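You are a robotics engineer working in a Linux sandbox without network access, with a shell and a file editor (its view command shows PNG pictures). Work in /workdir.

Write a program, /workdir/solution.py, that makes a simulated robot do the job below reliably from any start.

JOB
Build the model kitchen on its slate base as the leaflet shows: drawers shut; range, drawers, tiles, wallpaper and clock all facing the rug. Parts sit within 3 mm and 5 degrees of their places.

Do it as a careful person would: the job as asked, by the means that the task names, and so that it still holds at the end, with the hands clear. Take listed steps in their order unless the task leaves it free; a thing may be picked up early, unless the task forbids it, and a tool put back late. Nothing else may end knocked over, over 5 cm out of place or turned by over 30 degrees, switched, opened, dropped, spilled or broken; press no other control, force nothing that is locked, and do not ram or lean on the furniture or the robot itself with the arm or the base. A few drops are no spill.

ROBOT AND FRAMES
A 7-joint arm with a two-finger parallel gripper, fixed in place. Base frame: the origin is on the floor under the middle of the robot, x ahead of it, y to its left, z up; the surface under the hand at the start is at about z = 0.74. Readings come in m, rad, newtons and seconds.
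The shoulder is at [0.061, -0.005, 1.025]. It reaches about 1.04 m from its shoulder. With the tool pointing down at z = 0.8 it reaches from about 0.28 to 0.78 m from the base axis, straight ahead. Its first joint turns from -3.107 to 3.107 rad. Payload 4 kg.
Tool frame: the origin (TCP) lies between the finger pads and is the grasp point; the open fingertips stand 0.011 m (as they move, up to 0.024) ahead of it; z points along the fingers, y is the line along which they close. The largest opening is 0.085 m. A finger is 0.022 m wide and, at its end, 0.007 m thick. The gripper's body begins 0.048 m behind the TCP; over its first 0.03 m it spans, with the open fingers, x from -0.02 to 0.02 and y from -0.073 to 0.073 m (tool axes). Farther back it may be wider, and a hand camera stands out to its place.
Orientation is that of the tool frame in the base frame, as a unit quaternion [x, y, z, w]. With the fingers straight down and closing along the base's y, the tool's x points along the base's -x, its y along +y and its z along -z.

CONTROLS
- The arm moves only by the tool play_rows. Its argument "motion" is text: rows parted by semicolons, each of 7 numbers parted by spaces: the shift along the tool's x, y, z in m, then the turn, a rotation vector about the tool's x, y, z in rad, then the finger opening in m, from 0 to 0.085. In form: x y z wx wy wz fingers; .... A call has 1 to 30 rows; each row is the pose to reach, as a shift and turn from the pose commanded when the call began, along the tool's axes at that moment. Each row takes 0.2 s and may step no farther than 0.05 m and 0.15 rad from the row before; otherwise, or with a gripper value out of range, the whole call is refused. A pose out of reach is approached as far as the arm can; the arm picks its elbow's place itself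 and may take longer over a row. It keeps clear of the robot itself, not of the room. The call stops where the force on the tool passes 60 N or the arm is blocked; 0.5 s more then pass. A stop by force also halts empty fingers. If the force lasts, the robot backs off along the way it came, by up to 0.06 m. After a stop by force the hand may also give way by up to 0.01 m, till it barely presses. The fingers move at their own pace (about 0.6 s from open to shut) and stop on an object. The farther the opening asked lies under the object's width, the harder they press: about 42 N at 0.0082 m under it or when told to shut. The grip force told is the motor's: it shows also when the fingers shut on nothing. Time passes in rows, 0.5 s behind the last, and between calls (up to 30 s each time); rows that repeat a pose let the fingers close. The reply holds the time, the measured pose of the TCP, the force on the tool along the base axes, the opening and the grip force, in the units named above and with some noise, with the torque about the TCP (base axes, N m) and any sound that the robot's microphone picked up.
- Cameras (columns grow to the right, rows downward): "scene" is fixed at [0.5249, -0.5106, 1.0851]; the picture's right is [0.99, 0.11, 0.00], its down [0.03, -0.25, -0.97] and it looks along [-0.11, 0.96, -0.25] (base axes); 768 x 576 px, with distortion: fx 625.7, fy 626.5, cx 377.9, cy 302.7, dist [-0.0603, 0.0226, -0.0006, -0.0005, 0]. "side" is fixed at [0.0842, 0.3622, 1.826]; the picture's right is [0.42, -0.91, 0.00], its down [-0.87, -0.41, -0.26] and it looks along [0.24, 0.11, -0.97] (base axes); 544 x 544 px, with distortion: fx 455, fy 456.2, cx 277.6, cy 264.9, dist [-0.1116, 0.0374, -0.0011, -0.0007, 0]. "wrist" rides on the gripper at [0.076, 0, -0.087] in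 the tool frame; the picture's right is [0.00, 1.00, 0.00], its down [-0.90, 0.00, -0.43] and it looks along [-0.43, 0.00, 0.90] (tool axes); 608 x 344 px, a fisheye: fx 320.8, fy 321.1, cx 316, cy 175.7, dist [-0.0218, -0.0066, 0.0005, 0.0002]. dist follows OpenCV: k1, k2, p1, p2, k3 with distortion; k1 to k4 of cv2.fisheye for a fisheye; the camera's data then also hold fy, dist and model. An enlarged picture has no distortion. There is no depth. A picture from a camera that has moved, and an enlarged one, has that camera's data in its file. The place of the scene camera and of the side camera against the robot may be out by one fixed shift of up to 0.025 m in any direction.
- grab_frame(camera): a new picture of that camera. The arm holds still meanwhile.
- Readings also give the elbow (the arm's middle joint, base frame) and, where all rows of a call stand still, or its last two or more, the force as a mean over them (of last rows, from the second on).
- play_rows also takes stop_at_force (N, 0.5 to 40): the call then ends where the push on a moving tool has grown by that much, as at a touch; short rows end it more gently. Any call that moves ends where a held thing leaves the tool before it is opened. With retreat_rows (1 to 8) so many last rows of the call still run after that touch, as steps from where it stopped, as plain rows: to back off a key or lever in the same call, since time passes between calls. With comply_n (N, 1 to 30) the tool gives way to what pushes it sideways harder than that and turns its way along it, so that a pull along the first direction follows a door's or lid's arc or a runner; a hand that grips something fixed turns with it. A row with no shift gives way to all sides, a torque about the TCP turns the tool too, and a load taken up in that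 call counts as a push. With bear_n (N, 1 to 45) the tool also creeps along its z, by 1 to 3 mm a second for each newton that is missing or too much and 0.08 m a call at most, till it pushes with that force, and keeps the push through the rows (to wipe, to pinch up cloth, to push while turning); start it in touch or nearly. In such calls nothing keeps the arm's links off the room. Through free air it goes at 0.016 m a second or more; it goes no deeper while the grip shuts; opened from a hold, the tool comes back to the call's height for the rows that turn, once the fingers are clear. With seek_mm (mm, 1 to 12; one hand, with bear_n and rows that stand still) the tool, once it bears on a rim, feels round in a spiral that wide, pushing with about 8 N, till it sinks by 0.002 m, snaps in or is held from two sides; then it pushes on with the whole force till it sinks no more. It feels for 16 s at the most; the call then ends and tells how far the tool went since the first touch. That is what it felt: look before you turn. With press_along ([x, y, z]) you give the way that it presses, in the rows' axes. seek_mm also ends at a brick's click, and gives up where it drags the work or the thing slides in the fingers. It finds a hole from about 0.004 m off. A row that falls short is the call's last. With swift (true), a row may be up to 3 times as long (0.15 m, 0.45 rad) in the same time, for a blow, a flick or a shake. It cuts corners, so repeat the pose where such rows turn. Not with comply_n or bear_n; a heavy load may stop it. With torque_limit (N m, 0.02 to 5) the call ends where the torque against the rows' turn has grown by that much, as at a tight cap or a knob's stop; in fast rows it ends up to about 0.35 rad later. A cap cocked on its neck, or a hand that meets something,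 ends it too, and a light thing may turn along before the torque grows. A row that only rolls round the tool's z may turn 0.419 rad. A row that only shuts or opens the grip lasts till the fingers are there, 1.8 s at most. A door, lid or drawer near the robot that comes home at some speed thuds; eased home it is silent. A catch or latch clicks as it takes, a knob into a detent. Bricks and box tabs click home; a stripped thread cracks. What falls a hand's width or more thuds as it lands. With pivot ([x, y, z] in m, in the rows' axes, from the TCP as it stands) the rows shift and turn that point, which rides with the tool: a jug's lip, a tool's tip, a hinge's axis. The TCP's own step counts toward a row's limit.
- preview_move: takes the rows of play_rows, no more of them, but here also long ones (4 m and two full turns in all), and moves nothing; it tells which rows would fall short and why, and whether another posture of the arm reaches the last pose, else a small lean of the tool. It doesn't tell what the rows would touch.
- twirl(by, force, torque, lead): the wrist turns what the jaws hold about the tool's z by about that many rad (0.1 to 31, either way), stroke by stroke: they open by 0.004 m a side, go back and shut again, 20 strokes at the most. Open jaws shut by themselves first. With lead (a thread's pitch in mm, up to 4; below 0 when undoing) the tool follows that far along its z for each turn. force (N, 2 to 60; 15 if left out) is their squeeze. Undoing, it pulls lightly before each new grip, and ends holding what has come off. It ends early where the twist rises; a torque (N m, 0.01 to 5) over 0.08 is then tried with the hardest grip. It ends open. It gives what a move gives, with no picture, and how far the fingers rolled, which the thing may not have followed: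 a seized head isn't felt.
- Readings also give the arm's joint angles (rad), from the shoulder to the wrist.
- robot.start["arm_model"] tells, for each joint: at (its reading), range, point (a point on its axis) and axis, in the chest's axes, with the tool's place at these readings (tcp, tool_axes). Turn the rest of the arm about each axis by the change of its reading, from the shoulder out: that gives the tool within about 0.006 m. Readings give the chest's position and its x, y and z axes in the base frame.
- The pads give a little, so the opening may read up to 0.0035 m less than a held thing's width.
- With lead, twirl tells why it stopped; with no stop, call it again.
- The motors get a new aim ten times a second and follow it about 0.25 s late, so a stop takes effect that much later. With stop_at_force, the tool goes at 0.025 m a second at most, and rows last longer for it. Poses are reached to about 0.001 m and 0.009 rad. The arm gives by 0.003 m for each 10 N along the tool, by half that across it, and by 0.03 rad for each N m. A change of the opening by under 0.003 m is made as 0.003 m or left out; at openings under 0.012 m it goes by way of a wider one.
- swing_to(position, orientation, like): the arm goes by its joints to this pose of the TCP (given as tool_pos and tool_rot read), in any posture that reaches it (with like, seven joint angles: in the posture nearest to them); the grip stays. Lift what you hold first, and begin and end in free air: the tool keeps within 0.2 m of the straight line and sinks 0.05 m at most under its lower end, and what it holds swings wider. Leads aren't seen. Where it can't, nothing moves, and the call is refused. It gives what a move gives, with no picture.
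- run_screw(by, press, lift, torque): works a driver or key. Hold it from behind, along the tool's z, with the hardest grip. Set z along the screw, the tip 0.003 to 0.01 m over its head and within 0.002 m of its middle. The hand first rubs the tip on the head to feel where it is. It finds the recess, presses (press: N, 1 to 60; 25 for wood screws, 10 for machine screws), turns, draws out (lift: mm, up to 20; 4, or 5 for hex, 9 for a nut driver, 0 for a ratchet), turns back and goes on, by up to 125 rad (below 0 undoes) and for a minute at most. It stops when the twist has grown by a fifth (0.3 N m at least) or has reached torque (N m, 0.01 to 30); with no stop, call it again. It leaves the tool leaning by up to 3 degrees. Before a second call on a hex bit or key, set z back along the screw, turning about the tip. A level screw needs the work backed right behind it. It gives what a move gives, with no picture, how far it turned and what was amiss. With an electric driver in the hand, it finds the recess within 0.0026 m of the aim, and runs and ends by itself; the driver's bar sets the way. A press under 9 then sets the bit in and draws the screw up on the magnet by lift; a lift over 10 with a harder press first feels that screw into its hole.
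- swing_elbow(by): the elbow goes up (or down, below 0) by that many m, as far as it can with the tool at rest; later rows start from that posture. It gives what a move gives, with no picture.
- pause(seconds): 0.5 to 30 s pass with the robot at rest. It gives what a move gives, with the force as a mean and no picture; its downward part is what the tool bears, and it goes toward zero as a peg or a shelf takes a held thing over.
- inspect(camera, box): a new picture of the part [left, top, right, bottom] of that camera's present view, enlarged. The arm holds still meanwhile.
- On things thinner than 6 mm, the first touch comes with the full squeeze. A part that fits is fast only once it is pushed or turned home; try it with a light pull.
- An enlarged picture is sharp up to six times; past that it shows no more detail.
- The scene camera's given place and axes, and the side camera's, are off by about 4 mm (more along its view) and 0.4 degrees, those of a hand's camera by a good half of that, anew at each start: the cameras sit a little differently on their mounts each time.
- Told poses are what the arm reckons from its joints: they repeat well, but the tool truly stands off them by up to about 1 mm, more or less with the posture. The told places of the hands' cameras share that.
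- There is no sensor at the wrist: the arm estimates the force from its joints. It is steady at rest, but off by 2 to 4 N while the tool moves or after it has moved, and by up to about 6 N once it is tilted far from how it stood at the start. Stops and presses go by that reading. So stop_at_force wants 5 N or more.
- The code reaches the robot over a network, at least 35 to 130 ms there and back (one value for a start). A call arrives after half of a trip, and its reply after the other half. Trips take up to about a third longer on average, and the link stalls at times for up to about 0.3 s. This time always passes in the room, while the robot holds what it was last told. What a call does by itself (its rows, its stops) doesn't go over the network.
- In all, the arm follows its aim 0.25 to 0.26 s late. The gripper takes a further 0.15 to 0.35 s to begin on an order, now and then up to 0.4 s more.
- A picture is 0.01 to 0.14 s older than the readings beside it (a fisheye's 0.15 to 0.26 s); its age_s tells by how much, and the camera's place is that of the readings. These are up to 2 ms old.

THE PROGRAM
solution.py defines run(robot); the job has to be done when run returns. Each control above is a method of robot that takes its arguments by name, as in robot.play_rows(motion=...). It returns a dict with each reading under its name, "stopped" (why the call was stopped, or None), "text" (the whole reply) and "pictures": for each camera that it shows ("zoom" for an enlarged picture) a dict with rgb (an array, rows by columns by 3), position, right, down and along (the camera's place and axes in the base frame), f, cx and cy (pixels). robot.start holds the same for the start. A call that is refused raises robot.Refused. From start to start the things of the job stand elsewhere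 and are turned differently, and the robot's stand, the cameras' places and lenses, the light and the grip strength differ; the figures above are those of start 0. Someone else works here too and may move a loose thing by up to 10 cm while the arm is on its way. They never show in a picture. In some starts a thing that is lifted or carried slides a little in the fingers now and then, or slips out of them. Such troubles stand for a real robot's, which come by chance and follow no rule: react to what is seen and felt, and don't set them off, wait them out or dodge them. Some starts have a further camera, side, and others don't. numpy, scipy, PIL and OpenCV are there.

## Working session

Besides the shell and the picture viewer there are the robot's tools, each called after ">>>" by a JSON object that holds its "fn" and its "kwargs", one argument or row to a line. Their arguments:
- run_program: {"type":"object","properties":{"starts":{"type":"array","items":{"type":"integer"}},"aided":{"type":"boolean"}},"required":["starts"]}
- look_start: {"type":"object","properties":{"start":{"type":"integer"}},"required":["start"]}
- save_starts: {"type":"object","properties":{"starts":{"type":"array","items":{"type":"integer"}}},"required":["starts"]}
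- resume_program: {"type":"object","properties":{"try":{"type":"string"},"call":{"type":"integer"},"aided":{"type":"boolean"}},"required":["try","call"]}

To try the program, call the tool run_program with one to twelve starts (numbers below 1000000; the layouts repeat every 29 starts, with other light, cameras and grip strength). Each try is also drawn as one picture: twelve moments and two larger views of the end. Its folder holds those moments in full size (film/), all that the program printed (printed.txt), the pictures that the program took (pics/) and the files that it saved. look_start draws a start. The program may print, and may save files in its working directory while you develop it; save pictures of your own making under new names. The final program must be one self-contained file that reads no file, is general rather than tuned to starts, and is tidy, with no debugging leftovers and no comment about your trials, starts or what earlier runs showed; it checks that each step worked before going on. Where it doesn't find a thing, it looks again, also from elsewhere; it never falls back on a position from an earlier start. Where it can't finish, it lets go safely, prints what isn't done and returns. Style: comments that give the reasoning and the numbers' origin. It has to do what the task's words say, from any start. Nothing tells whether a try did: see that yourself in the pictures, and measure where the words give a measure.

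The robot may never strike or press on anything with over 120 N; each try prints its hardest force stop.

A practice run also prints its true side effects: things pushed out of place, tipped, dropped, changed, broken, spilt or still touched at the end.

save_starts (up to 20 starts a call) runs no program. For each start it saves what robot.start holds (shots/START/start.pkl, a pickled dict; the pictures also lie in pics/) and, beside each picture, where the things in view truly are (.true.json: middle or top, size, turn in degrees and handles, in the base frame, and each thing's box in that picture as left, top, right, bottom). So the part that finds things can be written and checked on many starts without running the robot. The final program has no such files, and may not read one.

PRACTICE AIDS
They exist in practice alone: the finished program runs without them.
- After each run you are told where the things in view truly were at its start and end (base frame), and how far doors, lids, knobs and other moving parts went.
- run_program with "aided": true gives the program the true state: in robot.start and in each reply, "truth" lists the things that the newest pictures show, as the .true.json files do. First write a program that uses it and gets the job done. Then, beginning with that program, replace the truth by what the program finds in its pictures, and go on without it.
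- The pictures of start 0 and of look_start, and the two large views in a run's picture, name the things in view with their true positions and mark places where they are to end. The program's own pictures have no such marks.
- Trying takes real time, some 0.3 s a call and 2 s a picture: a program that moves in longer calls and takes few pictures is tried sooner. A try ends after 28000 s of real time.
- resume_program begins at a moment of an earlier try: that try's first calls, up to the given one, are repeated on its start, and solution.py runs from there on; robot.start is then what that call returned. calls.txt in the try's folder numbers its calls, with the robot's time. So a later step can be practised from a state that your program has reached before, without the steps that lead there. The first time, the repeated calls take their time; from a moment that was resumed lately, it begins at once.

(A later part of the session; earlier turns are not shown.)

```bash
cd /workdir; cat src/c_view.py src/d_parts.py
```

```text
# ---------------------------------------------------------------- pictures and model fits

TONE_STEP = np.float32(1 / 4096)  # tones are kept in 16 bits, as there can be fifty views at a time


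class View:
    """An enlarged (hence undistorted) picture of the wrist camera."""

    def __init__(self, picture, mount, opening):
        self.told = pose(picture["position"], np.array([picture[k] for k in ("right", "down", "along")]).T)
        self.told[:3, :3] = turn(turn_of(self.told))
        self.mount, self.opening, self.tool = mount, opening, self.told @ inv(CAMERA)
        self.blockers = [(hand_shape(round(opening / MM))[1], self.tool)]
        self.f, self.centre = picture["f"], np.array([picture["cx"], picture["cy"]])
        self.picture = {**picture, "rgb": None}  # DEV
        self.size = np.array(picture["rgb"].shape[1::-1])
        # Logarithms make an edge's strength independent of the light; the two colour
        # differences count double as shadows hardly show in them.
        r, g, b = cv2.split(np.log(cv2.GaussianBlur(picture["rgb"].astype(np.float32), (0, 0), 0.7) + 12))
        self.packed = np.rint(cv2.merge([(r + g + b) / 3, 1.5 * (r - g), 1.0 * (g - b)]) / TONE_STEP).astype(np.int16)

    @property
    def camera(self):
        return self.told @ self.mount

    @property
    def eye(self):
        return self.camera[:3, 3]

    def project(self, X):
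        Y = apply(inv(self.camera), X)
        return self.f * Y[..., :2] / np.maximum(Y[..., 2:], 1e-3) + self.centre

    def rays(self, u):
        u = np.atleast_2d(u)
        return np.c_[(u - self.centre) / self.f, np.ones(len(u))] @ self.camera[:3, :3].T

    def tones(self, u):
        return sample(self.packed, u) * TONE_STEP

    @functools.lru_cache(8)
    def field(self, blur):
        """Edge directions of the picture, smoothed over about `blur` pixels."""
        return edge_field(self.packed * TONE_STEP, blur)

    def uncovered(self, others=()):
        """A picture that is white wherever neither the hand nor one of the other things shows."""
        mask = np.zeros(self.size[::-1], np.uint8)
        mask[3:-3, 3:-3] = 255
        for shape, T in (*self.blockers, *others):
            for solid in shape.solids:
                u = np.clip(self.project(apply(T, solid)), -1e5, 1e5).astype(np.int32)
                cv2.fillConvexPoly(mask, cv2.convexHull(u), 0)
        return cv2.erode(mask, np.ones((7, 7)))

    def shows(self, X, others=(), border=4):
        """Which points lie in the picture with none of the other things in front."""
        u = self.project(X)
        ok = ((u > border) & (u < self.size - border)).all(1)
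        for shape, T in self.before(X[ok], others) if ok.any() else ():
            back = inv(T)
            ok[ok] = ~shape.hides(apply(back, X[ok]), apply(back, self.eye), 0.3 * MM)
        return ok

    def before(self, X, others):
        """Those of the hand and the other things that come near the lines of sight to the points."""
        bodies, middle, eye = [*self.blockers, *others], X.mean(0), self.eye
        centres = np.array([apply(T, shape.middle) for shape, T in bodies]).reshape(-1, 3)
        s = np.clip((centres - eye) @ (middle - eye) / np.sum((middle - eye) ** 2), 0, 1)
        off = np.linalg.norm(eye + s[:, None] * (middle - eye) - centres, axis=1) - np.linalg.norm(X - middle, axis=1).max()
        return [body for body, d in zip(bodies, off) if d < body[0].radius]

    def outline(self, shape, T, others=()):
        """Indices of the shape's edge points that should show as edges."""
        eye = apply(inv(T), self.eye)
        sight = unit(eye - shape.p)
        a, b = np.sum(shape.n1 * sight, 1), np.sum(shape.n2 * sight, 1)
        i = np.flatnonzero(shape.sharp & (((a > 0) != (b > 0)) | (shape.crease & (np.minimum(a, b) > shape.grazing))))
        i = i[self.shows(apply(T, shape.p[i]), others)]
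        return i[~shape.hides(shape.p[i], eye)]

    def match(self, shape, T, reach, others=()):
        """Searches the picture within `reach` (m) across each model edge.

        Returns per edge point: its index, its place, the direction in which a shift of it shows,
        the offset (m) of the picture's edge along that, a weight, and its length in the picture (m).
        """
        i = self.outline(shape, T, others)
        if not len(i):
            return i, np.zeros((0, 3)), np.zeros((0, 3)), np.zeros(0), np.zeros(0), np.zeros(0)
        X, span = apply(T, shape.p[i]), shape.span[i] @ T[:3, :3].T
        normal = np.cross(span, unit(X - self.eye))
        length, normal = np.linalg.norm(normal, axis=1), unit(normal)
        u = self.project(X)
        along = self.project(X + span / 2) - self.project(X - span / 2)
        across = unit(along[:, ::-1] * [1, -1])
        scale = np.sum((self.project(X + MM * normal) - u) * across, 1) / MM
        across, scale = across * np.sign(scale)[:, None], np.maximum(np.abs(scale), 1)
        n = int(np.clip(reach * np.median(scale), 2, 60)) + 2
        steps = np.arange(-n - 0.5, n + 1)
        line = u[:, None] + steps[:, None] * across[:, None]
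        slope = np.diff(sum(self.tones(line + s * along[:, None]) for s in (-0.4, -0.2, 0, 0.2, 0.4)) / 5, axis=1)
        strength = np.linalg.norm(slope, axis=2)
        side = np.sign(np.sum((shape.bright[i] @ T[:3, :3].T) * normal, 1))
        strength[side[:, None] * slope[..., 0] < 0] *= 0.1
        mid, offsets = strength[:, 1:-1], np.arange(-n + 1, n)
        peaks = (mid >= strength[:, :-2]) & (mid > strength[:, 2:])
        clarity = mid ** 2 / (mid ** 2 + EDGE_CONTRAST ** 2)
        k = np.argmax(peaks * clarity * mid ** 0.3 * np.exp(-(offsets / n) ** 2), 1)
        rows = np.arange(len(i))
        left, top, right = (strength[rows, k + d] for d in range(3))
        shift = offsets[k] + 0.5 * (left - right) / np.minimum(left - 2 * top + right, -1e-9)
        found = peaks[rows, k]
        return i, X, normal, np.where(found, shift, n) / scale, found * clarity[rows, k] ** 2, length


EDGE_CONTRAST = 0.015  # step in log tone per pixel at which an edge stands out from the grain
LAYER = 4 * MM  # between a chart's layers; half of it shifts an edge by 1 mm in a slanting view


def sample(image, u):
    return cv2.remap(image, u.astype(np.float32).reshape(len(u), -1, 2), None, cv2.INTER_LINEAR, borderMode=cv2.BORDER_REPLICATE)


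def tukey(residual, limit):
    return np.clip(1 - (residual / limit) ** 2, 0, 1) ** 2


def edge_field(tones, blur, floor=1.0):
    """Cosine and sine of twice the angle of the edge normal, fading to 0 where nothing stands out.

    Doubling the angle makes it the same for dark-on-light and light-on-dark.
    """
    smooth = cv2.GaussianBlur(tones, (0, 0), blur / 2)
    gx, gy = (cv2.Sobel(smooth, -1, *d, scale=1 / 8) for d in ((1, 0), (0, 1)))
    xx, yy, xy = (cv2.transform(v, np.ones((1, 3))) for v in (gx * gx, gy * gy, gx * gy))
    energy = xx + yy + (floor * EDGE_CONTRAST / np.sqrt(blur)) ** 2
    return cv2.GaussianBlur(cv2.merge([(xx - yy) / energy, 2 * xy / energy]), (0, 0), blur * 0.6)


def spaced(half, step):
    n = int(np.ceil(half / step))
    return np.linspace(-half, half, 2 * n + 1)


def search(shape, poses, shifts, views, step, others=()):
    """Score of every pose under every shift, by how well the model's edges lie on the pictures'."""
    scores = np.zeros((len(poses), len(shifts)))
    for k, T in enumerate(poses):
        total = 0
        for view in views:
            i = view.outline(shape, T, others)
            i = i[::1 + len(i) // 160]
            if len(i) < 3:
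                continue
            X, span = apply(T, shape.p[i]), shape.span[i] @ T[:3, :3].T
            along = view.project(X + span / 2) - view.project(X - span / 2)
            length, (dx, dy) = np.linalg.norm(along, axis=1), unit(along).T
            octave = round(np.log2(0.8 * step * view.f / np.linalg.norm(T[:3, 3] - view.eye)))
            seen = sample(view.field(2.0 ** np.clip(octave, 0, 3)), view.project(X[:, None] + shifts))
            scores[k] += (length * (dy * dy - dx * dx)) @ seen[..., 0] - (length * 2 * dx * dy) @ seen[..., 1]
            total += length.sum()
        scores[k] /= max(total, 1e-9)
    return scores


class Fit(NamedTuple):
    T: np.ndarray
    share: float  # of the model's edges that were found in the pictures
    length: float  # of the model's edges

    @property
    def evidence(self):
        """Edges found, less what chance would give; unlike the share it grows with the detail explained."""
        return self.length * (self.share - 0.4)


def refine(shape, T, views, reaches, slack, others=(), riders=()):
    """Fits the pose to the pictures' edges, searching within each of `reaches` (mm) in turn.

    `slack` gives how far the pose may be expected to lie from T: three shifts and three turns in
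    T's own axes, 0 for those that are known. `riders` are further shapes, with their poses in T's frame.
    """
    start, slack = T, np.maximum(slack, 1e-7)
    for reach in np.multiply(reaches, MM):
        parts = [(shape, T)] + [(rider, T @ D) for rider, D in riders]
        found = [view.match(*part, reach, [*others, *parts[:k], *parts[k + 1:]]) for k, part in enumerate(parts) for view in views]
        if sum(len(f[0]) for f in found) < 6:
            return Fit(T, 0.0, 0.0)
        X, normal, offset, weight, length = (np.concatenate([f[k] for f in found]) for k in range(1, 6))
        J = np.c_[normal @ T[:3, :3], np.cross(X - T[:3, 3], normal) @ T[:3, :3]]
        gone = np.r_[apply(inv(start), T[:3, 3]), turn_of(inv(start) @ T)]
        x = np.zeros(6)
        for limit in np.linspace(1.3, 0.6, 5) * reach:
            # Every 10 mm of edge counts as one measurement that is good to a quarter of the reach.
            w = weight * tukey(offset - J @ x, limit) * length / (10 * MM) / (reach / 4) ** 2
            x = np.linalg.solve(J.T @ (J * w[:, None]) + np.diag(slack ** -2), J.T @ (w * offset) - gone / slack ** 2)
        T = T @ pose(x[:3], turn(x[3:]))
        share = np.sum(length * np.sqrt(weight) * tukey(offset - J @ x, reach)) / length.sum()
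    return Fit(T, share, length.sum())


class Chart:
    """A stretch of a level surface as the views show it, laid out in square cells like a map.

    An edge is sharp only in the layer at its own height; in the others the views disagree on it.
    """

    def __init__(self, views, corner, size, others=(), cell=1.5 * MM):
        self.views, self.corner, self.cell, self.layers = views, corner, cell, {}
        self.size = np.array(size)
        j, i = np.meshgrid(*(np.arange(fft.next_fast_len(int(s / cell))) for s in size))
        self.X = apply(corner, np.stack([j, i, 0 * i], -1) * cell)
        self.masks = [view.uncovered(others) for view in views]
        self.tones, count = np.zeros(self.X.shape, np.float32), np.zeros((*i.shape, 1))
        for tones, mask in self.flattened(2 * LAYER):
            self.tones += tones * mask[..., None]
            count += mask[..., None]
        self.tones /= np.maximum(count, 1)
        self.seen = count[..., 0] > 0

    def flattened(self, height):
        """Each view's tones in the plane at that height over the surface, and where it sees that plane."""
        corners = self.X[(0, 0, 1), (0, 1, 0)] + EZ * height
        for view, uncovered in zip(self.views, self.masks):
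            origin, along, across = apply(inv(view.camera), corners)
            K = np.array([[view.f, 0, view.centre[0]], [0, view.f, view.centre[1]], [0, 0, 1]])
            H = K @ np.c_[along - origin, across - origin, origin]
            shrink = np.clip(self.cell * view.f / abs(view.eye[2] - corners[0, 2]), 1, 8)
            tones, mask = (cv2.warpPerspective(image, H, self.X.shape[1::-1], flags=cv2.INTER_LINEAR | cv2.WARP_INVERSE_MAP)
                           for image in (cv2.GaussianBlur(view.packed * TONE_STEP, (0, 0), 0.3 * shrink), uncovered))
            yield tones, (mask > 252) & ((self.X + EZ * height - view.eye) @ view.camera[:3, 2] > 0)

    def layer(self, height):
        """The spectrum of the edge directions at that height."""
        if height not in self.layers:
            edges, count = np.zeros((*self.X.shape[:2], 2), np.float32), np.zeros(self.X.shape[:2])
            for tones, mask in self.flattened(height):
                x, y, w, h = cv2.boundingRect(mask.astype(np.uint8))
                if w * h:
                    part = slice(y, y + h), slice(x, x + w)
                    edges[part] += edge_field(tones[part], 1.0, 1.6) * mask[part][..., None]
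                    count += mask
            self.layers[height] = fft.fft2(((edges @ [1, 1j]) / np.maximum(count, 1)).astype(np.complex64))
        return self.layers[height]

    def covers(self, X, beyond=0.0):
        Y = apply(inv(self.corner), X)[..., :2]
        return ((Y > -beyond) & (Y < self.size + beyond)).all()

    def candidates(self, shape, rest, sweep, handicap):
        """Scores and places of a shape that rests like that, turned by up to `sweep`; the best first."""
        p, span, up = apply(rest, shape.p), shape.span @ rest[:3, :3].T, rest[2, :3]
        i = ((shape.n1 @ up > 0.01) != (shape.n2 @ up > 0.01)) | (shape.bright.any(1) & (shape.n1 @ up > 0.3))
        i &= shape.sharp & ~shape.hides(shape.p, 10 * up) & (np.hypot(span[:, 0], span[:, 1]) > 0.1 * MM)
        p, span, level = p[i, :2] @ [1, 1j] / self.cell, span[i, :2] @ [1, 1j], np.round(p[i, 2] / LAYER)
        levels = [k for k in np.unique(level) if np.abs(span[level == k]).sum() > 0.12 * np.abs(span).sum()] or [np.median(level)]
        weights = -span ** 2 / np.abs(span) / np.abs(span[np.isin(level, levels)]).sum()  # the normal's angle, doubled
        best, best_yaw = np.full(self.X.shape[:2], -1.0), np.zeros(self.X.shape[:2])
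        for yaw in np.arange(0, sweep + 1e-9, np.clip(1.4 / np.abs(p).max(), 1.5 * DEG, 10 * DEG)):
            spun, spectrum = np.exp(1j * (yaw - yaw_of(self.corner))), 0
            for k in levels:
                template, at = np.zeros(best.shape, np.complex64), np.round(p[level == k] * spun)
                np.add.at(template, (at.imag.astype(int) % len(best), at.real.astype(int) % best.shape[1]), weights[level == k] * spun ** 2)
                spectrum = spectrum + self.layer(k * LAYER) * fft.fft2(template).conj()
            score = fft.ifft2(spectrum).real
            best_yaw[score > best] = yaw
            best = np.maximum(best, score)
        apart_cells = 2 * int(15 * MM / self.cell) + 1
        rank = best - handicap
        i, j = np.nonzero((rank == cv2.dilate(rank, np.ones((apart_cells, apart_cells)))) & (best > 0.25))
        order = np.argsort(-rank[i, j])[:200]
        return [(best[k], flat(*self.X[k], best_yaw[k])) for k in zip(i[order], j[order])]


def calibrate(shape, T, views):
    """Finds how the wrist camera truly sits on its mount, from views of a thing of known height.

    Each view is fitted on its own first, since the mount can be off by 6 mm. Returns the mount,
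    the thing's pose and how many views agreed.
    """
    seen = []
    for view in views:
        if len(view.outline(shape, T)) < 0.3 * len(shape.p):
            continue
        shifts = np.array([(x, y, 0) for x in spaced(0.016, 0.002) for y in spaced(0.016, 0.002)])
        poses = [moved(T, EZ * z) for z in (-0.007, 0, 0.007)]
        scores = search(shape, poses, shifts, [view], 0.002)
        k, j = np.unravel_index(scores.argmax(), scores.shape)
        fit, share, _ = refine(shape, moved(poses[k], shifts[j]), [view], (5, 4, 3, 2, 1.5, 1, 1), (0.01,) * 3 + (0.02,) * 3)
        points = shape.p[view.outline(shape, fit)]
        if share > 0.45 and len(points) > 100:
            points = points[::len(points) // 20]
            seen.append((view.told, points, unit(apply(inv(view.camera) @ fit, points))))

    def misses(x):
        out = []
        for told, points, sight in seen:
            Y = apply(inv(told @ pose(x[:3], turn(x[3:6]))) @ flat(*x[6:8], T[2, 3], x[8]), points)
            out.append(np.cross(Y, sight) / MM)
        return out

    def residuals(x):
        # The mount is good to a few mm and tenths of a degree.
        return np.concatenate([m.ravel() for m in misses(x)] + [x[:3] / 0.01, x[3:6] / 0.01])

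    x = least_squares(residuals, [0, 0, 0, 0, 0, 0, *T[:2, 3], yaw_of(T)], loss="soft_l1", f_scale=0.3, x_scale=MM).x
    return pose(x[:3], turn(x[3:6])), flat(*x[6:8], T[2, 3], x[8]), sum(np.abs(m).mean() < 0.4 for m in misses(x))


# ---------------------------------------------------------------- the kit, as measured in pictures
# Each part has its origin under its middle, x along its width and its front towards -y.

def band(x0, x1, y0, y1, bright=True):
    """The long edges of a stripe painted on the plane z = 0."""
    corners = [(x0, y0, 0), (x1, y0, 0), (x1, y1, 0), (x0, y1, 0)][::1 if bright else -1]
    return [(a, b, EZ) for a, b in zip(corners, corners[1:] + corners[:1]) if np.abs(np.subtract(a, b)).max() > 3]


def ring(x, y, r, bright):
    a = np.linspace(0, 2 * np.pi, 33)[::1 if bright else -1]
    corners = np.c_[x + r * np.cos(a), y + r * np.sin(a), 0 * a]
    return [(p, q, EZ) for p, q in zip(corners, corners[1:])]


def hole(x, r):
    """The dark mouth of a hole in the underside."""
    return [(p, q, -EZ) for p, q, _ in ring(x, 0, r, True)]


def peg(x, y, z, height, radius):
    return lathe([(radius, z), (radius, z + height - 2.5), (0.72 * radius, z + height)], x, y, 12)


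BASE_HEIGHT = 22 * MM
PEG_ROW, TILE_SLOT, WALL_SLOT = 13.2, 43.55, 63.5


def base_shape():
    """The base, with its origin on top: two slots, the joints of the slates and the rug's rings."""
    paint = band(-125.6, 125.6, WALL_SLOT - 3.8, WALL_SLOT + 3.8, False) + band(-95.7, 95.7, TILE_SLOT - 3.25, TILE_SLOT + 3.25, False)
    for y, x0, x1 in ((24.6, -130, 130), (-8.4, -130, 130), (-41.4, -130, -15), (-41.4, 48, 130)):
        paint += band(x0, x1, y - 0.74, y + 0.74)
    for first, y0, y1 in ((-83.2, 27, 34), (-110, -6, 22), (-83.2, -39, -10), (-110, -72, -44)):
        for x in np.arange(first, 130, 50.93):
            if y0 > -10 or not -15 < x < 48:
                paint += band(x - 0.74, x + 0.74, y0, y1)
    for k in range(7):
        paint += ring(16, -44.7, 26.5 - 3 * k, k % 2 == 0)
    pegs = [peg(s * x, PEG_ROW, 0, 7, r) for x, r in ((40.4, 4.2), (81, 3.2), (113, 3.2)) for s in (1, -1)]
    return Shape([box(-134.8, 134.8, -74.4, 74.4, -BASE_HEIGHT / MM, 0)] + pegs, paint, 4)


def carcass_shape():
    sides = [box(-29, -25.5, -23.5, 23.5, 0, 68.6), box(25.5, 29, -23.5, 23.5, 0, 68.6), box(-25.5, 25.5, 20.5, 23.5, 0, 68.6)]
    boards = [box(-25.5, 25.5, -23.5, 20.5, *z) for z in ((0, 9.1), (26.1, 28.6), (45.6, 48.1), (65.1, 68.6))]
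    return Shape(sides + boards + [peg(x, -2.3, 68.6, 4.4, 3) for x in (-16, 16)])


def drawer_shape():
    return Shape([box(-27.3, 27.3, -23.5, -19.5, 0, 17.2), box(-24.6, -21.6, -19.5, 23.5, 0, 15.7), box(21.6, 24.6, -19.5, 23.5, 0, 15.7),
                  box(-21.6, 21.6, 20.5, 23.5, 0, 15.7), box(-21.6, 21.6, -19.5, 20.5, 0, 2)])


def range_shape():
    """A block with three pegs on top; five bright handles stand off its front."""
    front = pose((0, -25.2, 0), turn(EX * np.pi / 2))
    handles = [band(x - 4.6, x + 4.6, z - 1.2, z + 1.2) for x, z in ((-51.7, 50), (35.8, 50), (-51.7, 22.3), (-2.8, 22.3), (35.8, 22.3))]
    return Shape([box(-66.2, 66.2, -23.8, 25.5, 0, 71.3)] + [peg(x, 0.2, 71.3, 5.5, 3) for x in (-42, 6.2, 45.2)],
                 [(*apply(front, (a, b)), -EY) for a, b, _ in sum(handles, [])], 3)


def mantel_shape():
    return Shape([box(-101, 101, -9.9, 9.9, 14, 17.3), box(-99, 99, -7.5, 7.5, 0, 14), box(55.2, 65.2, -2.3, 2.3, 17.3, 22.2),
                  peg(-64.9, 0, 17.3, 5.4, 2.7), peg(-19.7, 0, 17.3, 5.4, 2.7)], step=3)


def clock_shape():
    """A drum on a foot; only the front has the dark dial."""
    a = np.arange(25) * np.pi / 12
    dial = np.c_[12 * np.cos(a), np.full(25, -6), 20.9 - 12 * np.sin(a)]
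    drum = lathe([(14.1, -5.9), (14.1, 5.9)])[:, [0, 2, 1]] + [0, 0, 20.9]
    return Shape([drum, box(-10.9, 10.9, -6.85, 6.85, 0, 8.2)], [(p, q, -EY) for p, q in zip(dial, dial[1:])])


def leaflet_shape():
    """An A3 sheet with a printed frame, leaning back over its foot plate; the origin is under its lower edge."""
    sheet = pose((0, 0, 5), turn(EX * 60 * DEG))
    frame = band(-201.5, -200.5, 7, 250, False) + band(200.5, 201.5, 7, 250, False) + band(-201, 201, 6.8, 7.8, False)
    return Shape([apply(sheet, box(-210, 210, 0, 300, -3, 0)), box(-203, 203, 10, 192, 0, 4)],
                 [(*apply(sheet, (a, b)), sheet[:3, 2]) for a, b, _ in frame], 8)


class Kind:
    """A sort of thing: its shape, its tones against the table's, and how often it looks the same in a turn."""

    def __init__(self, name, shape, colours=(0, 0, 0), turns=1):
        self.name, self.shape, self.colours, self.turns = name, shape, np.atleast_2d(colours), turns
        self.upright = flat(0, 0, -shape.lo[2])

    def marks(self):
        """The edges that tell its front from its back: those that a half turn does not bring onto others."""
        p = self.shape.p
        return self.shape.weighted(1 * ((cKDTree(p * [-1, -1, 1]).query(p)[0] > 2.6 * MM) | self.shape.bright.any(1)))

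    def rests(self):
        """The ways in which it can lie on a level surface, from upright to upside down."""
        faces, middle, poses = ConvexHull(self.shape.corners).equations, self.shape.middle, [self.upright]
        for down in {ROUND: (EY,), 2: (EY, EX), 1: (EY, -EY, EX, -EX)}[self.turns] + (EZ,):
            # It lies on the face of its hull that is under its middle.
            *normal, offset = min(faces[faces[:, :3] @ down > 0.1], key=lambda f: -(f[:3] @ middle + f[3]) / (f[:3] @ down))
            R = Rotation.align_vectors([-EZ, np.cross(down, EZ) + EX * down[2]], [normal, np.cross(down, EZ) + EX * down[2]], [1e3, 1])[0].as_matrix()
            poses.append(pose(-(R @ middle) * [1, 1, 0] - EZ * offset, R))
        return poses


ROUND = 0
BASE = Kind("base", base_shape(), (-0.3, 0, -0.05))
CARCASS = Kind("carcass", carcass_shape(), (-0.14, 0.28, 0.31))
DRAWER = Kind("drawer", drawer_shape(), (-0.22, 0.15, 0.11))
WORKTOP = Kind("worktop", Shape([box(-28.9, 28.9, -25.4, 25.4, 0, 7.6)], hole(-16, 3.5) + hole(16, 3.5)), (-0.67, -0.03, -0.09), 2)
RANGE = Kind("range", range_shape(), [(-0.66, -0.08, -0.1), (-0.9, -0.6, -0.15)])
SCONES = Kind("scone board", Shape([lathe([(17, 0), (17, 9.5)])], hole(0, 3.7), vague=[lathe([(13.5, 9.5), (12.5, 18)], sides=12)]), (-0.3, 0.29, 0.26), ROUND)
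LID = Kind("hotplate lid", Shape([lathe([(15, 0), (15, 4)]), lathe([(15.5, 4), (15.5, 9.1), (12, 10), (7, 10.7), (1, 11)])], hole(0, 3.7)),
           (0, 0.02, 0.04), ROUND)
TILES = Kind("tile panel", Shape([box(-95, 95, -3, 3, 0, 130)], step=4))
MANTEL = Kind("mantel", mantel_shape(), (-0.12, 0.22, 0.3))
PLANT = Kind("plant", Shape([lathe([(7.9, 0), (9.5, 15.8)])], hole(0, 3.3), vague=[lathe([(5, 15.8), (9, 26), (4, 35)], sides=12)]),
             [(-0.7, -0.1, 0.06), (-0.4, 0.65, 0.13), (-0.8, -0.45, 0.16)], ROUND)
VASE = Kind("vase", Shape([lathe([(6.9, 0), (9.4, 5), (9.1, 12.3), (3.55, 18.3)]), lathe([(3.55, 18.3), (3.55, 21)])], hole(0, 3.3)),
            (-0.35, -0.6, -0.23), ROUND)
CLOCK = Kind("clock", clock_shape(), (-0.14, 0.23, 0.38))
WALL = Kind("wallpaper wall", Shape([box(-124.5, 124.5, -3.5, 3.5, 0, 196)], step=4))
RACK = Kind("rack", Shape([box(-90, 90, *y, 0, 23.5) for y in ((-19, -4), (4, 38), (46, 61))], step=4))
# The two panels stand in the rack's slots, whose floors are 5 mm up; the wall leans back a little.
IN_RACK = {TILES: flat(0, 0, 5 * MM), WALL: pose((0, 42 * MM, 5 * MM), turn(EX * -1.5 * DEG))}
FULL_RACK = Kind("full rack", Shape([solid / MM for solid in RACK.shape.solids]
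                                    + [apply(T, kind.shape.corners) / MM for kind, T in IN_RACK.items()], step=6), (-0.2, 0, 0))
LEAFLET = Kind("leaflet", leaflet_shape(), (0.1, -0.02, -0.05))
STAND = Kind("scene camera", Shape([box(-80, 80, -80, 80, -350, 80)], step=20))  # with room to spare
# The spares of another job lie beside the kit; the nuts look much like the lids.
NUT = Kind("nut", Shape([lathe([(12.4, 0), (12.4, 8), (10.7, 14), (6.2, 18.5), (1, 20)])]), (0.05, 0.02, 0.03), ROUND)
HINGE = Kind("hinge", Shape([box(-12, 12, -62, 62, 0, 10), box(-17, 17, 56, 80, 0, 30)], step=4), (-0.65, -0.29, -0.08))

# Large things first: what is found is ruled out as a place for the smaller ones.
STOCK = {RANGE: 1, CARCASS: 2, MANTEL: 1, DRAWER: 6, WORKTOP: 2, HINGE: 2, SCONES: 1, VASE: 1, PLANT: 1, CLOCK: 1, LID: 2, NUT: 4}

# Where the pads may pinch: the closing axis and the block between them (mm). The first is the best;
# the last ones are for parts that are hard to reach or have fallen over.
PINCHES = {
    CARCASS: [(EX, box(-29, 29, -8, 8, 46, 66)), (EY, box(-8, 8, -23.5, 23.5, 45, 68)), (EX, box(-29, 29, -8, 8, 60, 68)),
              (EY, box(-8, 8, -23.5, 23.5, 61, 68)), (EX, box(-29, 29, -8, 8, 8, 28)), (EY, box(-8, 8, -23.5, 23.5, 2, 28))],
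    DRAWER: [(EX, box(-27.3, 27.3, -23.5, -19.5, 2, 16)), (EY, box(-8, 8, -23.5, 23.5, 2, 15)), (EX, box(-24.6, 24.6, -4, 12, 2, 15))],
    WORKTOP: [(EX, box(-28.9, 28.9, -8, 8, 2, 7.6)), (EY, box(-8, 8, -25.4, 25.4, 2, 7.6))],
    RANGE: [(EY, box(x - 8, x + 8, -25.2, 25.5, *z)) for z in ((48, 70), (62, 70), (8, 30)) for x in (0, -35, 35)]
           + [(EZ, box(x - 8, x + 8, -15, 15, 0, 71.3)) for x in (-18, 26)],
    SCONES: [(EX, box(-17, 17, -3, 3, 2, 9.5))],
    LID: [(EX, box(-15.5, 15.5, -3, 3, 3, 9))],
    MANTEL: [(EY, box(x - 8, x + 8, -9.9, 9.9, 5, 17.3)) for x in (0, -40, 40, -80, 80)] + [(EZ, box(2, 18, -7, 7, 0, 17.3))],
    PLANT: [(EX, box(-9.5, 9.5, -3, 3, 10, 15.8))],  # a cone creeps up the pads, so it starts near their tips
    VASE: [(EX, box(-9.4, 9.4, -3, 3, 4, 12))],
    CLOCK: [(EY, box(-8, 8, -6.85, 6.85, 2, 8.2)), (EX, box(-14.1, 14.1, -5, 5, 17, 25))],
}
```

```bash
cd /workdir; cat src/f_find.py src/g_scout.py
```

```text
# ---------------------------------------------------------------- telling things in pictures

def best_views(shape, T, views, others, count):
    X = apply(T, shape.p[::1 + len(shape.p) // 40])
    worth = np.array([view.shows(X, others).mean() ** 2 * view.f / np.linalg.norm(view.eye - X.mean(0)) for view in views])
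    return [views[k] for k in np.argsort(-worth)[:count] if worth[k] > 0.1 * worth.max()]


def level_slack(T, shift, yaw):
    """Slack (see refine) of a thing that stays on a level surface, on whichever side it rests."""
    up = np.abs(T[2, :3])
    return np.r_[shift * np.sqrt(np.maximum(1 - up ** 2, 0)), yaw * up]


def footprint(X):
    return cv2.convexHull((X[:, :2] / MM).astype(np.float32))


def misplaced(shape, T, others, leeway=0.0):
    """Whether it would hang in the air, or run into another thing by more than that share of its outline."""
    corners = apply(T, shape.corners)
    outline, bottom = footprint(corners), corners[:, 2].min()
    carried = on_table = bottom < TABLE + 0.012
    for other, U in others:
        theirs = apply(U, other.corners)
        low = theirs[theirs[:, 2] < bottom + 0.04]
        area = cv2.intersectConvexConvex(outline, footprint(low))[0] if len(low) else 0
        rise = theirs[:, 2].max() - bottom  # pegs stand up to 7 mm out of a top
        if area > 60 + leeway * cv2.contourArea(outline) and (on_table or rise > 8 * MM):
            return True
        carried |= area > 0 and abs(rise) < 8 * MM
    return not carried


def off_hue(kind, tones, table_tones):
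    """How far tones are from the nearest of this kind's hues, which count from the table's. Full sun washes hues out."""
    seen, glare, offs = (tones - table_tones)[..., 1:], np.clip((tones[..., 0] - 4.9) / 0.4, 0, 1), []
    for hue in kind.colours[:, 1:]:
        depth = np.clip(seen @ hue / (hue @ hue + 1e-6), 0.75 - 0.55 * glare, 1.3)
        offs.append(np.linalg.norm(seen - depth[..., None] * hue, axis=-1))
    return np.maximum(np.min(offs, 0) - 0.07 - 0.1 * glare, 0)


def off_colour(kind, T, views, table_tones, others):
    """How much the colour within the outline speaks against this kind; brightness counts against the table round it."""
    shape, random, offs = kind.shape, np.random.default_rng(0), []
    inside = apply(T, shape.middle + 0.75 * np.sqrt(random.random((60, 1))) * (random.choice(shape.p, 60) - shape.middle))
    outside = lathe([(shape.radius + 0.012, TABLE)], *apply(T, shape.middle)[:2])
    for view in views:
        spots = inside[view.shows(inside, others)], outside[view.shows(outside, [*others, (shape, T)])]
        if len(spots[0]):
            tones, table = (view.tones(view.project(X))[:, 0] if len(X) else table_tones[None] for X in spots)
            darker = np.abs(np.median(tones[:, 0]) - np.median(table[:, 0]) - kind.colours[:, 0]).min()
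            offs.append(0.6 * np.median(off_hue(kind, tones, table_tones)) + 0.08 * np.clip(darker - 0.35, 0, 1))
    return np.median(offs) if offs else 0.1


def sightings(kind, chart, table_tones, others, count, rest=None, facing=None):
    """Likely poses of that kind of thing on the chart, each with a grade from 0 to about 0.9."""
    shape, leeway, rest = kind.shape, 0.0 if rest is None else 0.4, kind.upright if rest is None else rest
    spins = kind.turns != ROUND or abs(rest[2, 2]) < 0.9
    width, depth, _ = np.ptp(apply(rest, shape.corners), axis=0)
    # From above a thing is easily taken the wrong way round, a nearly square one also sideways.
    ways = np.arange(0, 2 * np.pi, np.pi / 2 if abs(width - depth) < 0.15 * width else np.pi) if spins and kind.turns != 2 else [0]
    blur = min(width, depth, 0.04) / 4 / chart.cell
    handicap = 0.6 * off_hue(kind, cv2.GaussianBlur(np.where(chart.seen[..., None], chart.tones, table_tones), (0, 0), blur), table_tones)
    found = []
    for score, place in chart.candidates(shape, rest, 2 * np.pi / max(kind.turns, 1) * spins, handicap):
        poses = [place @ spin(EZ * way) @ rest for way in ways]
        poses = [T for T in poses if chart.covers(apply(T, shape.corners), 0.03) and not misplaced(shape, T, others, leeway)]
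        poses = [T for T in poses if facing is None or unit(facing - T[:3, 3]) @ T[:3, 1] < -0.2]
        views = best_views(shape, poses[0], chart.views, others, 3 if shape.radius < 0.1 else 6) if poses else []
        if not views:
            continue
        if shape.radius > 0.15:  # its long edges say little about where it stands along them
            shifts = [np.outer(spaced(0.09, 0.003), T[:3, 0]) for T in poses]
            poses = [moved(T, s[search(shape, [T], s, views, 0.003, others).argmax()]) for T, s in zip(poses, shifts)]
        T, share, _ = max((refine(shape, T, views, (4, 3, 2, 1.5, 1.2), level_slack(T, 5 * MM, 0.15 * spins), others) for T in poses),
                          key=lambda fit: fit.evidence)
        found.append(((score + share) / 2 - off_colour(kind, T, views, table_tones, others), T))
        if len(found) == count:
            break
    return sorted(found, key=lambda sighting: -sighting[0])


def attitudes(kind, seeds):
    """Poses round these ones, tilted in steps of 6 mm at the rim, and for a small thing all its other attitudes too."""
    shape, X = kind.shape, apply(seeds[0], kind.shape.middle)
    steps = np.arange(-3, 4) * min(6 * MM / shape.radius, 10 * DEG)
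    poses = [about(apply(T, shape.middle), seeds[0][:3, :3] @ w) @ T for T in seeds for w in across(seeds[0], steps)]
    if shape.radius < 0.06:
        z = np.linspace(-0.99, 0.99, 80)
        ups = np.c_[np.sqrt(1 - z * z)[:, None] * np.c_[np.cos(2.4 * np.arange(80)), np.sin(2.4 * np.arange(80))], z]  # a golden spiral
        if kind.turns == ROUND:
            ups = [turn(EX * a * DEG) @ EZ for a in range(5, 180, 10)]
        tilts = [turn(unit(np.cross(up, EZ)) * np.arccos(up[2])) for up in ups]
        poses += [pose(X, turn(EZ * yaw * DEG) @ R) @ pose(-shape.middle) for R in tilts for yaw in range(0, 360, 15)]
    return poses


def across(T, steps):
    """A grid of turns about the two of a pose's axes that are nearest to level."""
    a, b = np.eye(3)[np.argsort(np.abs(T[2, :3]))[:2]]
    return [s * a + t * b for s in steps for t in steps]


def lies(shape, T, others):
    """Whether it touches the table or another thing there, and runs into neither. Pegs may reach into it."""
    height = apply(T, shape.corners)[:, 2].min() - TABLE
    touched = [(other, U) for other, U in others if gap(shape, T, other, U, 3 * MM) < 3 * MM]
    deepest = min([height] + [other.distance(apply(inv(U) @ T, shape.p)).min() for other, U in touched])
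    return deepest > -2.5 * MM and (height < 3 * MM or bool(touched))


def settle(kind, seeds, views, table_tones, others):
    """The grade and the pose of a thing that lies somewhere near the seeds: any way up, or leaning on something."""
    shape, poses = kind.shape, attitudes(kind, seeds)
    step = max(0.1 * min(shape.radius, 0.04), 2.5 * MM)
    shifts = np.array(list(itertools.product(*[np.arange(-2, 3) * step] * 2, np.arange(-2, 4) * step)))
    scores = search(shape, poses, shifts, views, step)
    starts = [moved(poses[k], shifts[scores[k].argmax()]) for k in np.argsort(-scores.max(1))[:30]]
    fits = [refine(shape, T, views, (4, 3, 2, 1.2, 0.8, 0.6), (4 * MM,) * 3 + (0.15, 0.15, 0.15 * (kind.turns != ROUND)), others) for T in seeds + starts]
    fits = [fit for fit in fits if lies(shape, fit.T, others)]
    graded = [(fit.evidence - fit.length * off, fit.share - off, fit.T) for fit in fits for off in [off_colour(kind, fit.T, views, table_tones, others)]]
    _, grade, T = max(graded, key=lambda entry: entry[0], default=(0, 0, seeds[0]))
    return grade, levelled(kind, T)


def levelled(kind, T):
    """The pose without what is mere noise in its tilt; a round thing is spun so that its x is level."""
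    middle = apply(T, kind.shape.middle)
    if kind.turns == ROUND and abs(T[2, 2]) < 0.999:
        T = T @ spin(EZ * np.arctan2(T[2, 0], -T[2, 1]))
    up = T[:3, :3] @ max((rest[2, :3] for rest in kind.rests), key=lambda up: up @ T[2, :3])
    if up[2] > np.cos(1.2 * MM / min(kind.shape.radius, 0.04)):
        T = about(middle, unit(np.cross(up, EZ)) * np.arccos(min(up[2], 1))) @ T
        height = apply(T, kind.shape.corners)[:, 2].min() - TABLE
        T = moved(T, EZ * sum(level - height for level in (0, BASE_HEIGHT) if abs(level - height) < 2.5 * MM))
    return T


# ---------------------------------------------------------------- moving about and taking stock

TALLEST = 1.015  # the leaflet's top is at 1.004
OVER_PARTS = TABLE + 0.09  # no loose part is higher than 77 mm
CARRY = TABLE + 0.008  # what slips out of the fingers should not fall far
SURE, LIKELY, POSSIBLE = 0.66, 0.5, 0.33  # grades: parts get 0.55 to 0.9, bare table and shadows under 0.45
FALLEN = 0.52  # the least grade of a fit in all six ways; chance gets nearer to it
TOPS = BASE, RACK, CARCASS, WORKTOP, RANGE, MANTEL


def around(X, half, count=3):
    """A level square of points."""
    steps = np.linspace(-half, half, count)
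    return X + np.array([(x, y, 0) for x in steps for y in steps])


class Scout:
    """Moves the hand through the free room, and finds out with its camera what stands where."""

    def __init__(self, robot):
        self.robot, self.arm, self.world = robot, Arm(robot), World()
        self.floor = TALLEST  # the hand stays above this between tasks
        self.held, self.hold = None, None  # the thing in the fingers and its pose in the tool frame
        self.width = 0.0  # of the held thing between the pads
        self.base, self.table_tones = None, None

    def holding(self):
        """Empty fingers go on to the opening that was asked for."""
        return bool(self.held) and self.arm.opening > (self.arm.grip + self.width) / 2

    def load(self):
        openings = [self.arm.opening] if self.held or abs(self.arm.opening - self.arm.grip) < 3 * MM else [self.arm.opening, self.arm.grip]
        return [(hand(opening), np.eye(4)) for opening in openings] + ([(self.held.shape, self.hold)] if self.held else [])

    def load_at(self, T):
        return [(shape, T @ G) for shape, G in self.load()]

    def move(self, poses, **options):
        if not self.arm.follow(poses, **options):
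            log("STOP", self.arm.reply["joint angles"], joints(poses[-1]), polar(poses[-1]), apart(poses[-1], self.arm.tool))  # DEV
            raise Trouble(f"the arm stopped ({self.arm.stop})")

    def go(self, goal):
        """Takes the hand to that pose through free room; what it holds stays low where it can."""
        _, q2, q3, q4, q5, q6, _ = self.arm.reply["joint angles"]
        if not self.held and (min(q2, q4, q6) < 0 or abs(q3) > 1 or abs(q5) > 1.7):
            log("UNFOLD", self.arm.reply["joint angles"])  # DEV
            self.unfold(polar(self.arm.aim)[0])
        # A part may slide on the way, and turn by 8 degrees.
        way = self.held and self.world.low_route(self.arm.aim, goal, self.load(), CARRY, LOW_MARGIN + 0.13 * min(self.held.shape.radius, 0.1))
        log("  low way", way and (len(way), round(max(T[2, 3] for T in way) - goal[2, 3], 3))) if self.held else None  # DEV
        way = way or sum(self.world.route(self.arm.aim, goal, self.load(), self.floor), [])
        for stretch in np.array_split(way, 1 + len(way) // 9):
            self.move(stretch)
            # The arm lets its elbow drift sideways, which would cost reach.
            if abs(self.arm.reply["joint angles"][2]) > 0.35:
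                before = self.arm.reply["joint angles"][2]  # DEV
                self.arm.note(self.robot.swing_elbow(by=0.2))
                log("  elbow", before, self.arm.reply["joint angles"]) if abs(before) > 0.7 or abs(self.arm.reply["joint angles"][2]) > 0.3 else None  # DEV

    def look(self, points, far, towards=EZ, half=1.0, but=()):
        self.go(self.world.viewpoint(points, far, towards, self.arm.aim, self.floor, but))
        return self.arm.picture(points.mean(0), half)

    def looks(self, wishes):
        """Takes those of the looks that the arm can get to."""
        views = []
        for wish in wishes:
            for _ in range(2):
                try:
                    views.append(self.look(*wish))
                    break
                except Trouble as trouble:
                    log("look skipped:", trouble)  # DEV
                    if not self.arm.stop:
                        break
                    self.unfold(polar(self.arm.aim)[0])
        return views

    def unfold(self, bearing):
        """Lifts the hand and brings the arm into the posture that joints() plans with."""
        T = from_polar([bearing, 0.48, 1.1, 0, -0.3, 0])
        self.arm.follow([moved(self.arm.aim, EZ * max(TALLEST + 0.04 - self.arm.aim[2, 3], 0))])
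        for _ in range(4):
            try:
                self.arm.note(self.robot.swing_to(position=T[:3, 3].tolist(), like=joints(T).tolist(),
                                                  orientation=Rotation.from_matrix(T[:3, :3]).as_quat().tolist()))
                self.arm.aim, self.arm.stop = T, None
                return
            except self.robot.Refused:  # it is too near the robot's body to swing, so it goes part of the way by rows
                log("  swing refused")  # DEV
                self.arm.follow([between(self.arm.aim, T, 0.4)])
        raise Trouble("the arm cannot unfold")

    def find_base(self):
        """Looks for the base where the fixed camera is aimed, then ever farther to both sides."""
        scene = self.robot.start["pictures"]["scene"]
        bearing = polar(pose(scene["position"] + scene["along"] * (TABLE - scene["position"][2]) / scene["along"][2]))[0]
        self.world.add(STAND, pose(scene["position"]))
        self.unfold(bearing)
        for offset in (0, 1.1, -1.1):
            middle = np.clip(bearing + offset, -2.4, 2.4)
            spots = [from_polar([middle + aside, 0.53, TABLE, 0, 0, 0]) for aside in (-0.45, 0, 0.45)]
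            views = self.looks((around(T[:3, 3], 0.1), 0.4, EZ + 0.3 * T[:3, 0]) for T in spots)
            chart = Chart(views, flat(*SHOULDER[:2], TABLE, middle) @ flat(0.15, -0.6, 0), (0.7, 1.2), cell=2.5 * MM)
            for _, place in chart.candidates(BASE.shape, BASE.upright, 2 * np.pi, 0)[:2]:
                # The camera's mount is not known yet, so one view is fitted on its own, in all six ways.
                poses = [place @ spin(EZ * way) @ BASE.upright for way in (0, np.pi)]
                view = best_views(BASE.shape, poses[0], views, (), 1)
                T, share, _ = max((refine(BASE.shape, T, view, (6, 5, 4, 3, 2, 1.5, 1.5), (0.01,) * 3 + (0.02, 0.02, 0.05)) for T in poses),
                                  key=lambda fit: fit.share)
                if share > 0.5:
                    return flat(*T[:2, 3], TABLE + BASE_HEIGHT, yaw_of(T)), views
        raise Trouble("the base was not found")

    def calibrate(self, B, views, gazes):
        """Adds views of the base from all sides, and works out from them where the camera truly sits on the hand."""
        for far, lean, side, roll in gazes:
            R = from_polar([polar(B)[0], 0, 0, side, -lean, roll])[:3, :3]
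            T = pose(B[:3, 3] - R @ (CAMERA[:3, 3] + far * SIGHT), R)
            T = moved(T, EZ * max(self.floor + 0.015 - T[2, 3], 0))
            if joints(T) is not None and self.world.clearance([(hand(WIDE_OPEN), T)], 0.02) > CRUISE_MARGIN:
                self.go(T)
                views.append(self.arm.picture(B[:3, 3], 0.16))
        self.arm.mount[:], B, agreed = calibrate(BASE.shape, B, views)
        log("calibrated", agreed, self.arm.mount[:3, 3] / MM, turn_of(self.arm.mount) / DEG, B[:3, 3] / MM, yaw_of(B) / DEG)  # DEV
        if agreed < 4:
            raise Trouble("the views of the base do not agree")
        return B

    def fence(self, name, inward, offset):
        self.world.fences[name] = self.base.T[:3, :3] @ inward, apply(self.base.T, -np.multiply(inward, offset))

    def take_stock(self):
        """Finds the tall things from high up, looks behind them, and then finds the loose parts."""
        B, views = self.find_base()
        self.base = self.world.add(BASE, self.calibrate(B, views, [(0.35, 0, 0, roll) for roll in (1.3, 2.6, -1.3, -2.6)]))
        B = pose((*self.base.T[:2, 3], TABLE), self.base.T[:3, :3])
        # The kit lies within half a metre of the base; the room beyond that is never looked at.
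        self.fence("left", EX, 0.59)
        self.fence("right", -EX, 0.59)
        self.fence("back", -EY, 0.3)
        area = B @ flat(-0.6, -0.21, 0), (1.14, 0.62)
        row = (-0.45, -0.27, -0.09, 0.09, 0.27, 0.43)
        spots = [(x, -0.04, 0) for x in row] + [(x, 0.2, 0) for x in row[::-1]] + [(x, 0.22, 0.1) for x in (-0.3, -0.05, 0.25)]
        views += self.looks((around(apply(B, spot), 0.08), 0.36, EZ - 8 * spot[2] * B[:3, 1]) for spot in spots)
        chart = Chart(views, *area, self.world.bodies(), 2 * MM)
        self.table_tones = np.median(chart.tones[chart.seen], 0)
        for kind in (FULL_RACK, LEAFLET):
            found = sightings(kind, chart, self.table_tones, self.world.bodies(), 6, facing=SHOULDER)
            log(kind.name, [(round(g, 2), apply(inv(B), T[:3, 3])[:2] / MM) for g, T in found])  # DEV
            if not found or found[0][0] < POSSIBLE:
                raise Trouble(f"the {kind.name} was not found")
            if kind is FULL_RACK:
                for part, T in {RACK: np.eye(4), **IN_RACK}.items():
                    self.world.add(part, found[0][1] @ T)
            else:  # its foot stands on the table, so the room's wall is no nearer than that
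                self.fence("back", -EY, apply(inv(B) @ self.world.add(kind, found[0][1]).T, kind.shape.corners)[:, 1].max())
        self.floor = OVER_PARTS
        # Only views from another distance tell a shift of the camera from a tilt.
        self.base.T = self.calibrate(self.base.T, views, [(0.19, 0, 0, roll) for roll in (0, 1.4, 2.8, -1.4, -2.8)])
        views += self.look_behind(views, apply(B, [(x, y, 0.01) for x in np.arange(-0.48, 0.43, 0.02) for y in np.arange(-0.16, 0.39, 0.02)]))
        self.arm.tag = "examine"  # DEV
        self.find(STOCK, Chart(views, *area, self.world.bodies()))
        for _ in range(2):
            if all(self.missing(kind) <= 0 for kind in STOCK if kind not in (NUT, HINGE)):
                break
            self.find(STOCK, self.chart(self.comb(*self.whole_table()), *self.whole_table()))
        # What things stand on is table, and a table is convex.
        feet = np.vstack([apply(T, shape.corners) for shape, T in self.world.bodies(*self.world.all(STAND))])
        self.world.table = ConvexHull(feet[feet[:, 2] < TABLE + 0.01, :2]).equations

    def look_behind(self, views, points):
        """Further views of those points that fewer than two views show."""
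        bodies, more = self.world.bodies(), []
        points = np.array([X for X in points if not misplaced(VASE.shape, pose(X), bodies)])
        shown = sum(view.shows(points, bodies, 20) & (np.linalg.norm(points - view.eye, axis=1) < 0.55) for view in views)
        for _ in range(6):
            missed = points[shown < 2]
            near = np.linalg.norm(missed[:, None] - missed, axis=2) < 0.09
            if not len(missed) or near.sum(1).max() < 6:
                break
            patch = missed[near[near.sum(1).argmax()]]
            aside = unit(self.world.random.normal(size=3))
            for view in self.looks([(patch, 0.28, EZ + 0.3 * aside)]):
                more.append(view)
                shown = shown + view.shows(points, bodies, 20)
            shown = shown + 0.5 * (np.linalg.norm(points - patch.mean(0), axis=1) < 0.09)  # gives up on what stays hidden
        return more

    def comb(self, corner, size):
        """Fresh views of an area from close by, each from a side of its own."""
        xs, ys = (np.linspace(0, s, 2 * int(np.ceil(s / 0.17)) + 1)[1::2] for s in size)
        spots = [apply(corner, (x, y, 0.01)) for k, y in enumerate(ys) for x in xs[::1 - 2 * (k % 2)]]
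        spots = [X for X in spots if not misplaced(VASE.shape, pose(X), [thing.body for thing in self.world.all(LEAFLET)])] or spots
        spots *= 3 if len(spots) == 1 else 1
        sides = [turn(EZ * a) @ EX for a in self.world.random.uniform(0, 7) + 2.2 * np.arange(len(spots))]
        return self.looks((around(X, 0.07), 0.26, EZ + 0.3 * side) for X, side in zip(spots, sides))

    def chart(self, views, corner, size, level=TABLE):
        taller = [(shape, T) for shape, T in self.world.bodies() if level == TABLE or apply(T, shape.corners)[:, 2].max() > level + 8 * MM]
        return Chart(views, corner @ flat(-0.03, -0.03, level - TABLE), np.add(size, 0.06), taller, 1.2 * MM)

    def whole_table(self):
        return self.base.T @ flat(-0.52, -0.19, -BASE_HEIGHT), (0.96, 0.58)

    def missing(self, kind):
        return STOCK.get(kind, 1) - len(self.world.all(kind))

    def find(self, kinds, chart):
        """Adds what is missing of these kinds to the world, after a closer look where there is doubt."""
        for kind in kinds:
            if self.missing(kind) <= 0:
                continue
            for grade, T in sightings(kind, chart, self.table_tones, self.world.bodies(), self.missing(kind) + 4):
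                if self.missing(kind) <= 0 or grade < POSSIBLE or misplaced(kind.shape, T, self.world.bodies()):
                    continue
                first = grade  # DEV
                seen = kind
                if kind in (NUT, HINGE):
                    if grade < 0.45:
                        continue
                elif grade < SURE or kind is LID:
                    grade, seen, T = self.examine(kind, T)
                log(f"{kind.name} {first:.2f} -> {seen.name} {grade:.2f}", apply(inv(self.base.T), T[:3, 3])[:2] / MM)  # DEV
                if grade > LIKELY or seen in (NUT, HINGE) and grade > 0.4:
                    self.world.add(seen, T)

    def examine(self, kind, T):
        """Looks at a doubtful find from close by; returns the grade, kind and pose that suit it best."""
        X, radius, bodies = apply(T, kind.shape.middle), kind.shape.radius, self.world.bodies()
        aside = np.cross(EZ, unit(X - SHOULDER))
        views = self.looks((around(X, radius / 2), 0.2 + radius, EZ + side * aside, radius + 0.04) for side in (-0.3, 0.3))
        chart = Chart(views, pose((*(X[:2] - radius - 0.025), TABLE)), (2 * radius + 0.05,) * 2, bodies, MM)
        rivals = [rival for rival in STOCK if self.missing(rival) > 0 and 0.6 < rival.shape.radius / radius < 1.6]
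        found = [(grade, rival, U) for rival in rivals for grade, U in sightings(rival, chart, self.table_tones, bodies, 2)]
        return max(found, key=lambda find: find[0], default=(0, kind, T))

    def hunt(self, kind, views, corner, size, ruled_out, hints):
        """Searches the views for a thing that has fallen: on any of its sides, on the table or on top of something."""
        shape, bodies, middle, found = kind.shape, self.world.bodies(), apply(corner, (*np.divide(size, 2), 0)), [(LIKELY, T) for T in hints]
        tops = [apply(thing.T, thing.shape.solids[0])[:, 2].max() for thing in self.world.things
                if thing.kind in TOPS and np.linalg.norm(thing.centre - middle) < thing.shape.radius + np.linalg.norm(size) / 2]
        for level in [TABLE, *{round(top / LAYER): top for top in tops}.values()]:
            chart = self.chart(views, corner, size, level)
            found += [find for rest in kind.rests for find in sightings(kind, chart, self.table_tones, bodies, 2, rest)]
        found, best = [(grade, apply(T, shape.middle), T) for grade, T in sorted(found, key=lambda find: -find[0])], (FALLEN, None)
        for _ in range(3):
            found = [find for find in found if all(np.linalg.norm(find[1] - X) > 0.015 for X in ruled_out)]
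            if not found or found[0][0] < 0.8 * POSSIBLE or best[0] > SURE:
                break
            X, turned = found[0][1], self.world.random.uniform(0, 7)
            first = len(SAVED)  # DEV
            close = self.looks((around(X, shape.radius / 2), 0.15 + shape.radius, EZ + 0.45 * turn(EZ * (turned + 2.1 * k)) @ EX, shape.radius + 0.03)
                               for k in range(3))
            seeds = [T for _, Y, T in found if np.linalg.norm(Y - X) < shape.radius][:5]
            grade, T = settle(kind, seeds, close, self.table_tones, bodies)
            grade = max(grade, (grade + found[0][0]) / 2)
            log(f"hunt#{first} {kind.name} {found[0][0]:.2f} -> {grade:.2f}", apply(inv(self.base.T) @ T, shape.middle) / MM, "up", T[2, :3])  # DEV
            for entry in SAVED[first:]:  # DEV
                entry["fits"] = [(kind.name, T)]  # DEV
            best = max(best, (grade, T), key=lambda entry: entry[0])
            ruled_out.append(X)
        if best[1] is not None:
            self.world.add(kind, best[1])

    def find_again(self, thing, fallen):
        """Finds a part that has got away: round where it was last, farther off, then all over the table."""
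        kind, X, ruled_out = thing.kind, thing.centre, []
        wanted = self.missing(kind) - 1
        halves = [0.06 + kind.shape.radius, 0.14 + kind.shape.radius][1 - fallen:]
        for area in [(pose((X[0] - half, X[1] - half, TABLE)), (2 * half, 2 * half)) for half in halves] + [self.whole_table()]:
            views = self.comb(*area)
            if not fallen and kind in STOCK:
                self.find([kind], self.chart(views, *area))
            if self.missing(kind) > wanted:
                self.hunt(kind, views, *area, ruled_out, [thing.T] if fallen else [])
            if self.missing(kind) <= wanted:
                return
        raise Trouble(f"the {kind.name} is nowhere to be seen")

    def find_group(self, things):
        """Finds again things that have been moved as one, on the table; the first carries the others."""
        first, X = things[0], things[0].centre
        solids = [apply(inv(first.T) @ thing.T, solid) / MM for thing in things for solid in thing.shape.solids]
        kind = BASE if first.kind is BASE else Kind("group", Shape(solids, step=6), FULL_RACK.colours)
        area, others = (pose((X[0] - 0.27, X[1] - 0.27, TABLE)), (0.54, 0.54)), self.world.bodies(*things)
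        self.floor = TALLEST
        try:
            views = self.looks((around(X + shift, 0.08), 0.36, EZ, 1.0, things) for shift in around(np.zeros(3), 0.1, 2))
        finally:
            self.floor = OVER_PARTS
        found = sightings(kind, Chart(views, *area, others, 2 * MM), self.table_tones, others, 4, facing=SHOULDER)
        log("group", first.kind.name, [(round(g, 2), (T[:3, 3] - first.T[:3, 3]) / MM) for g, T in found])  # DEV
        if not found or found[0][0] < POSSIBLE:
            raise Trouble(f"the {first.kind.name} is nowhere to be seen")
        D = found[0][1] @ inv(first.T)
        for thing in things:
            thing.T = D @ thing.T
```

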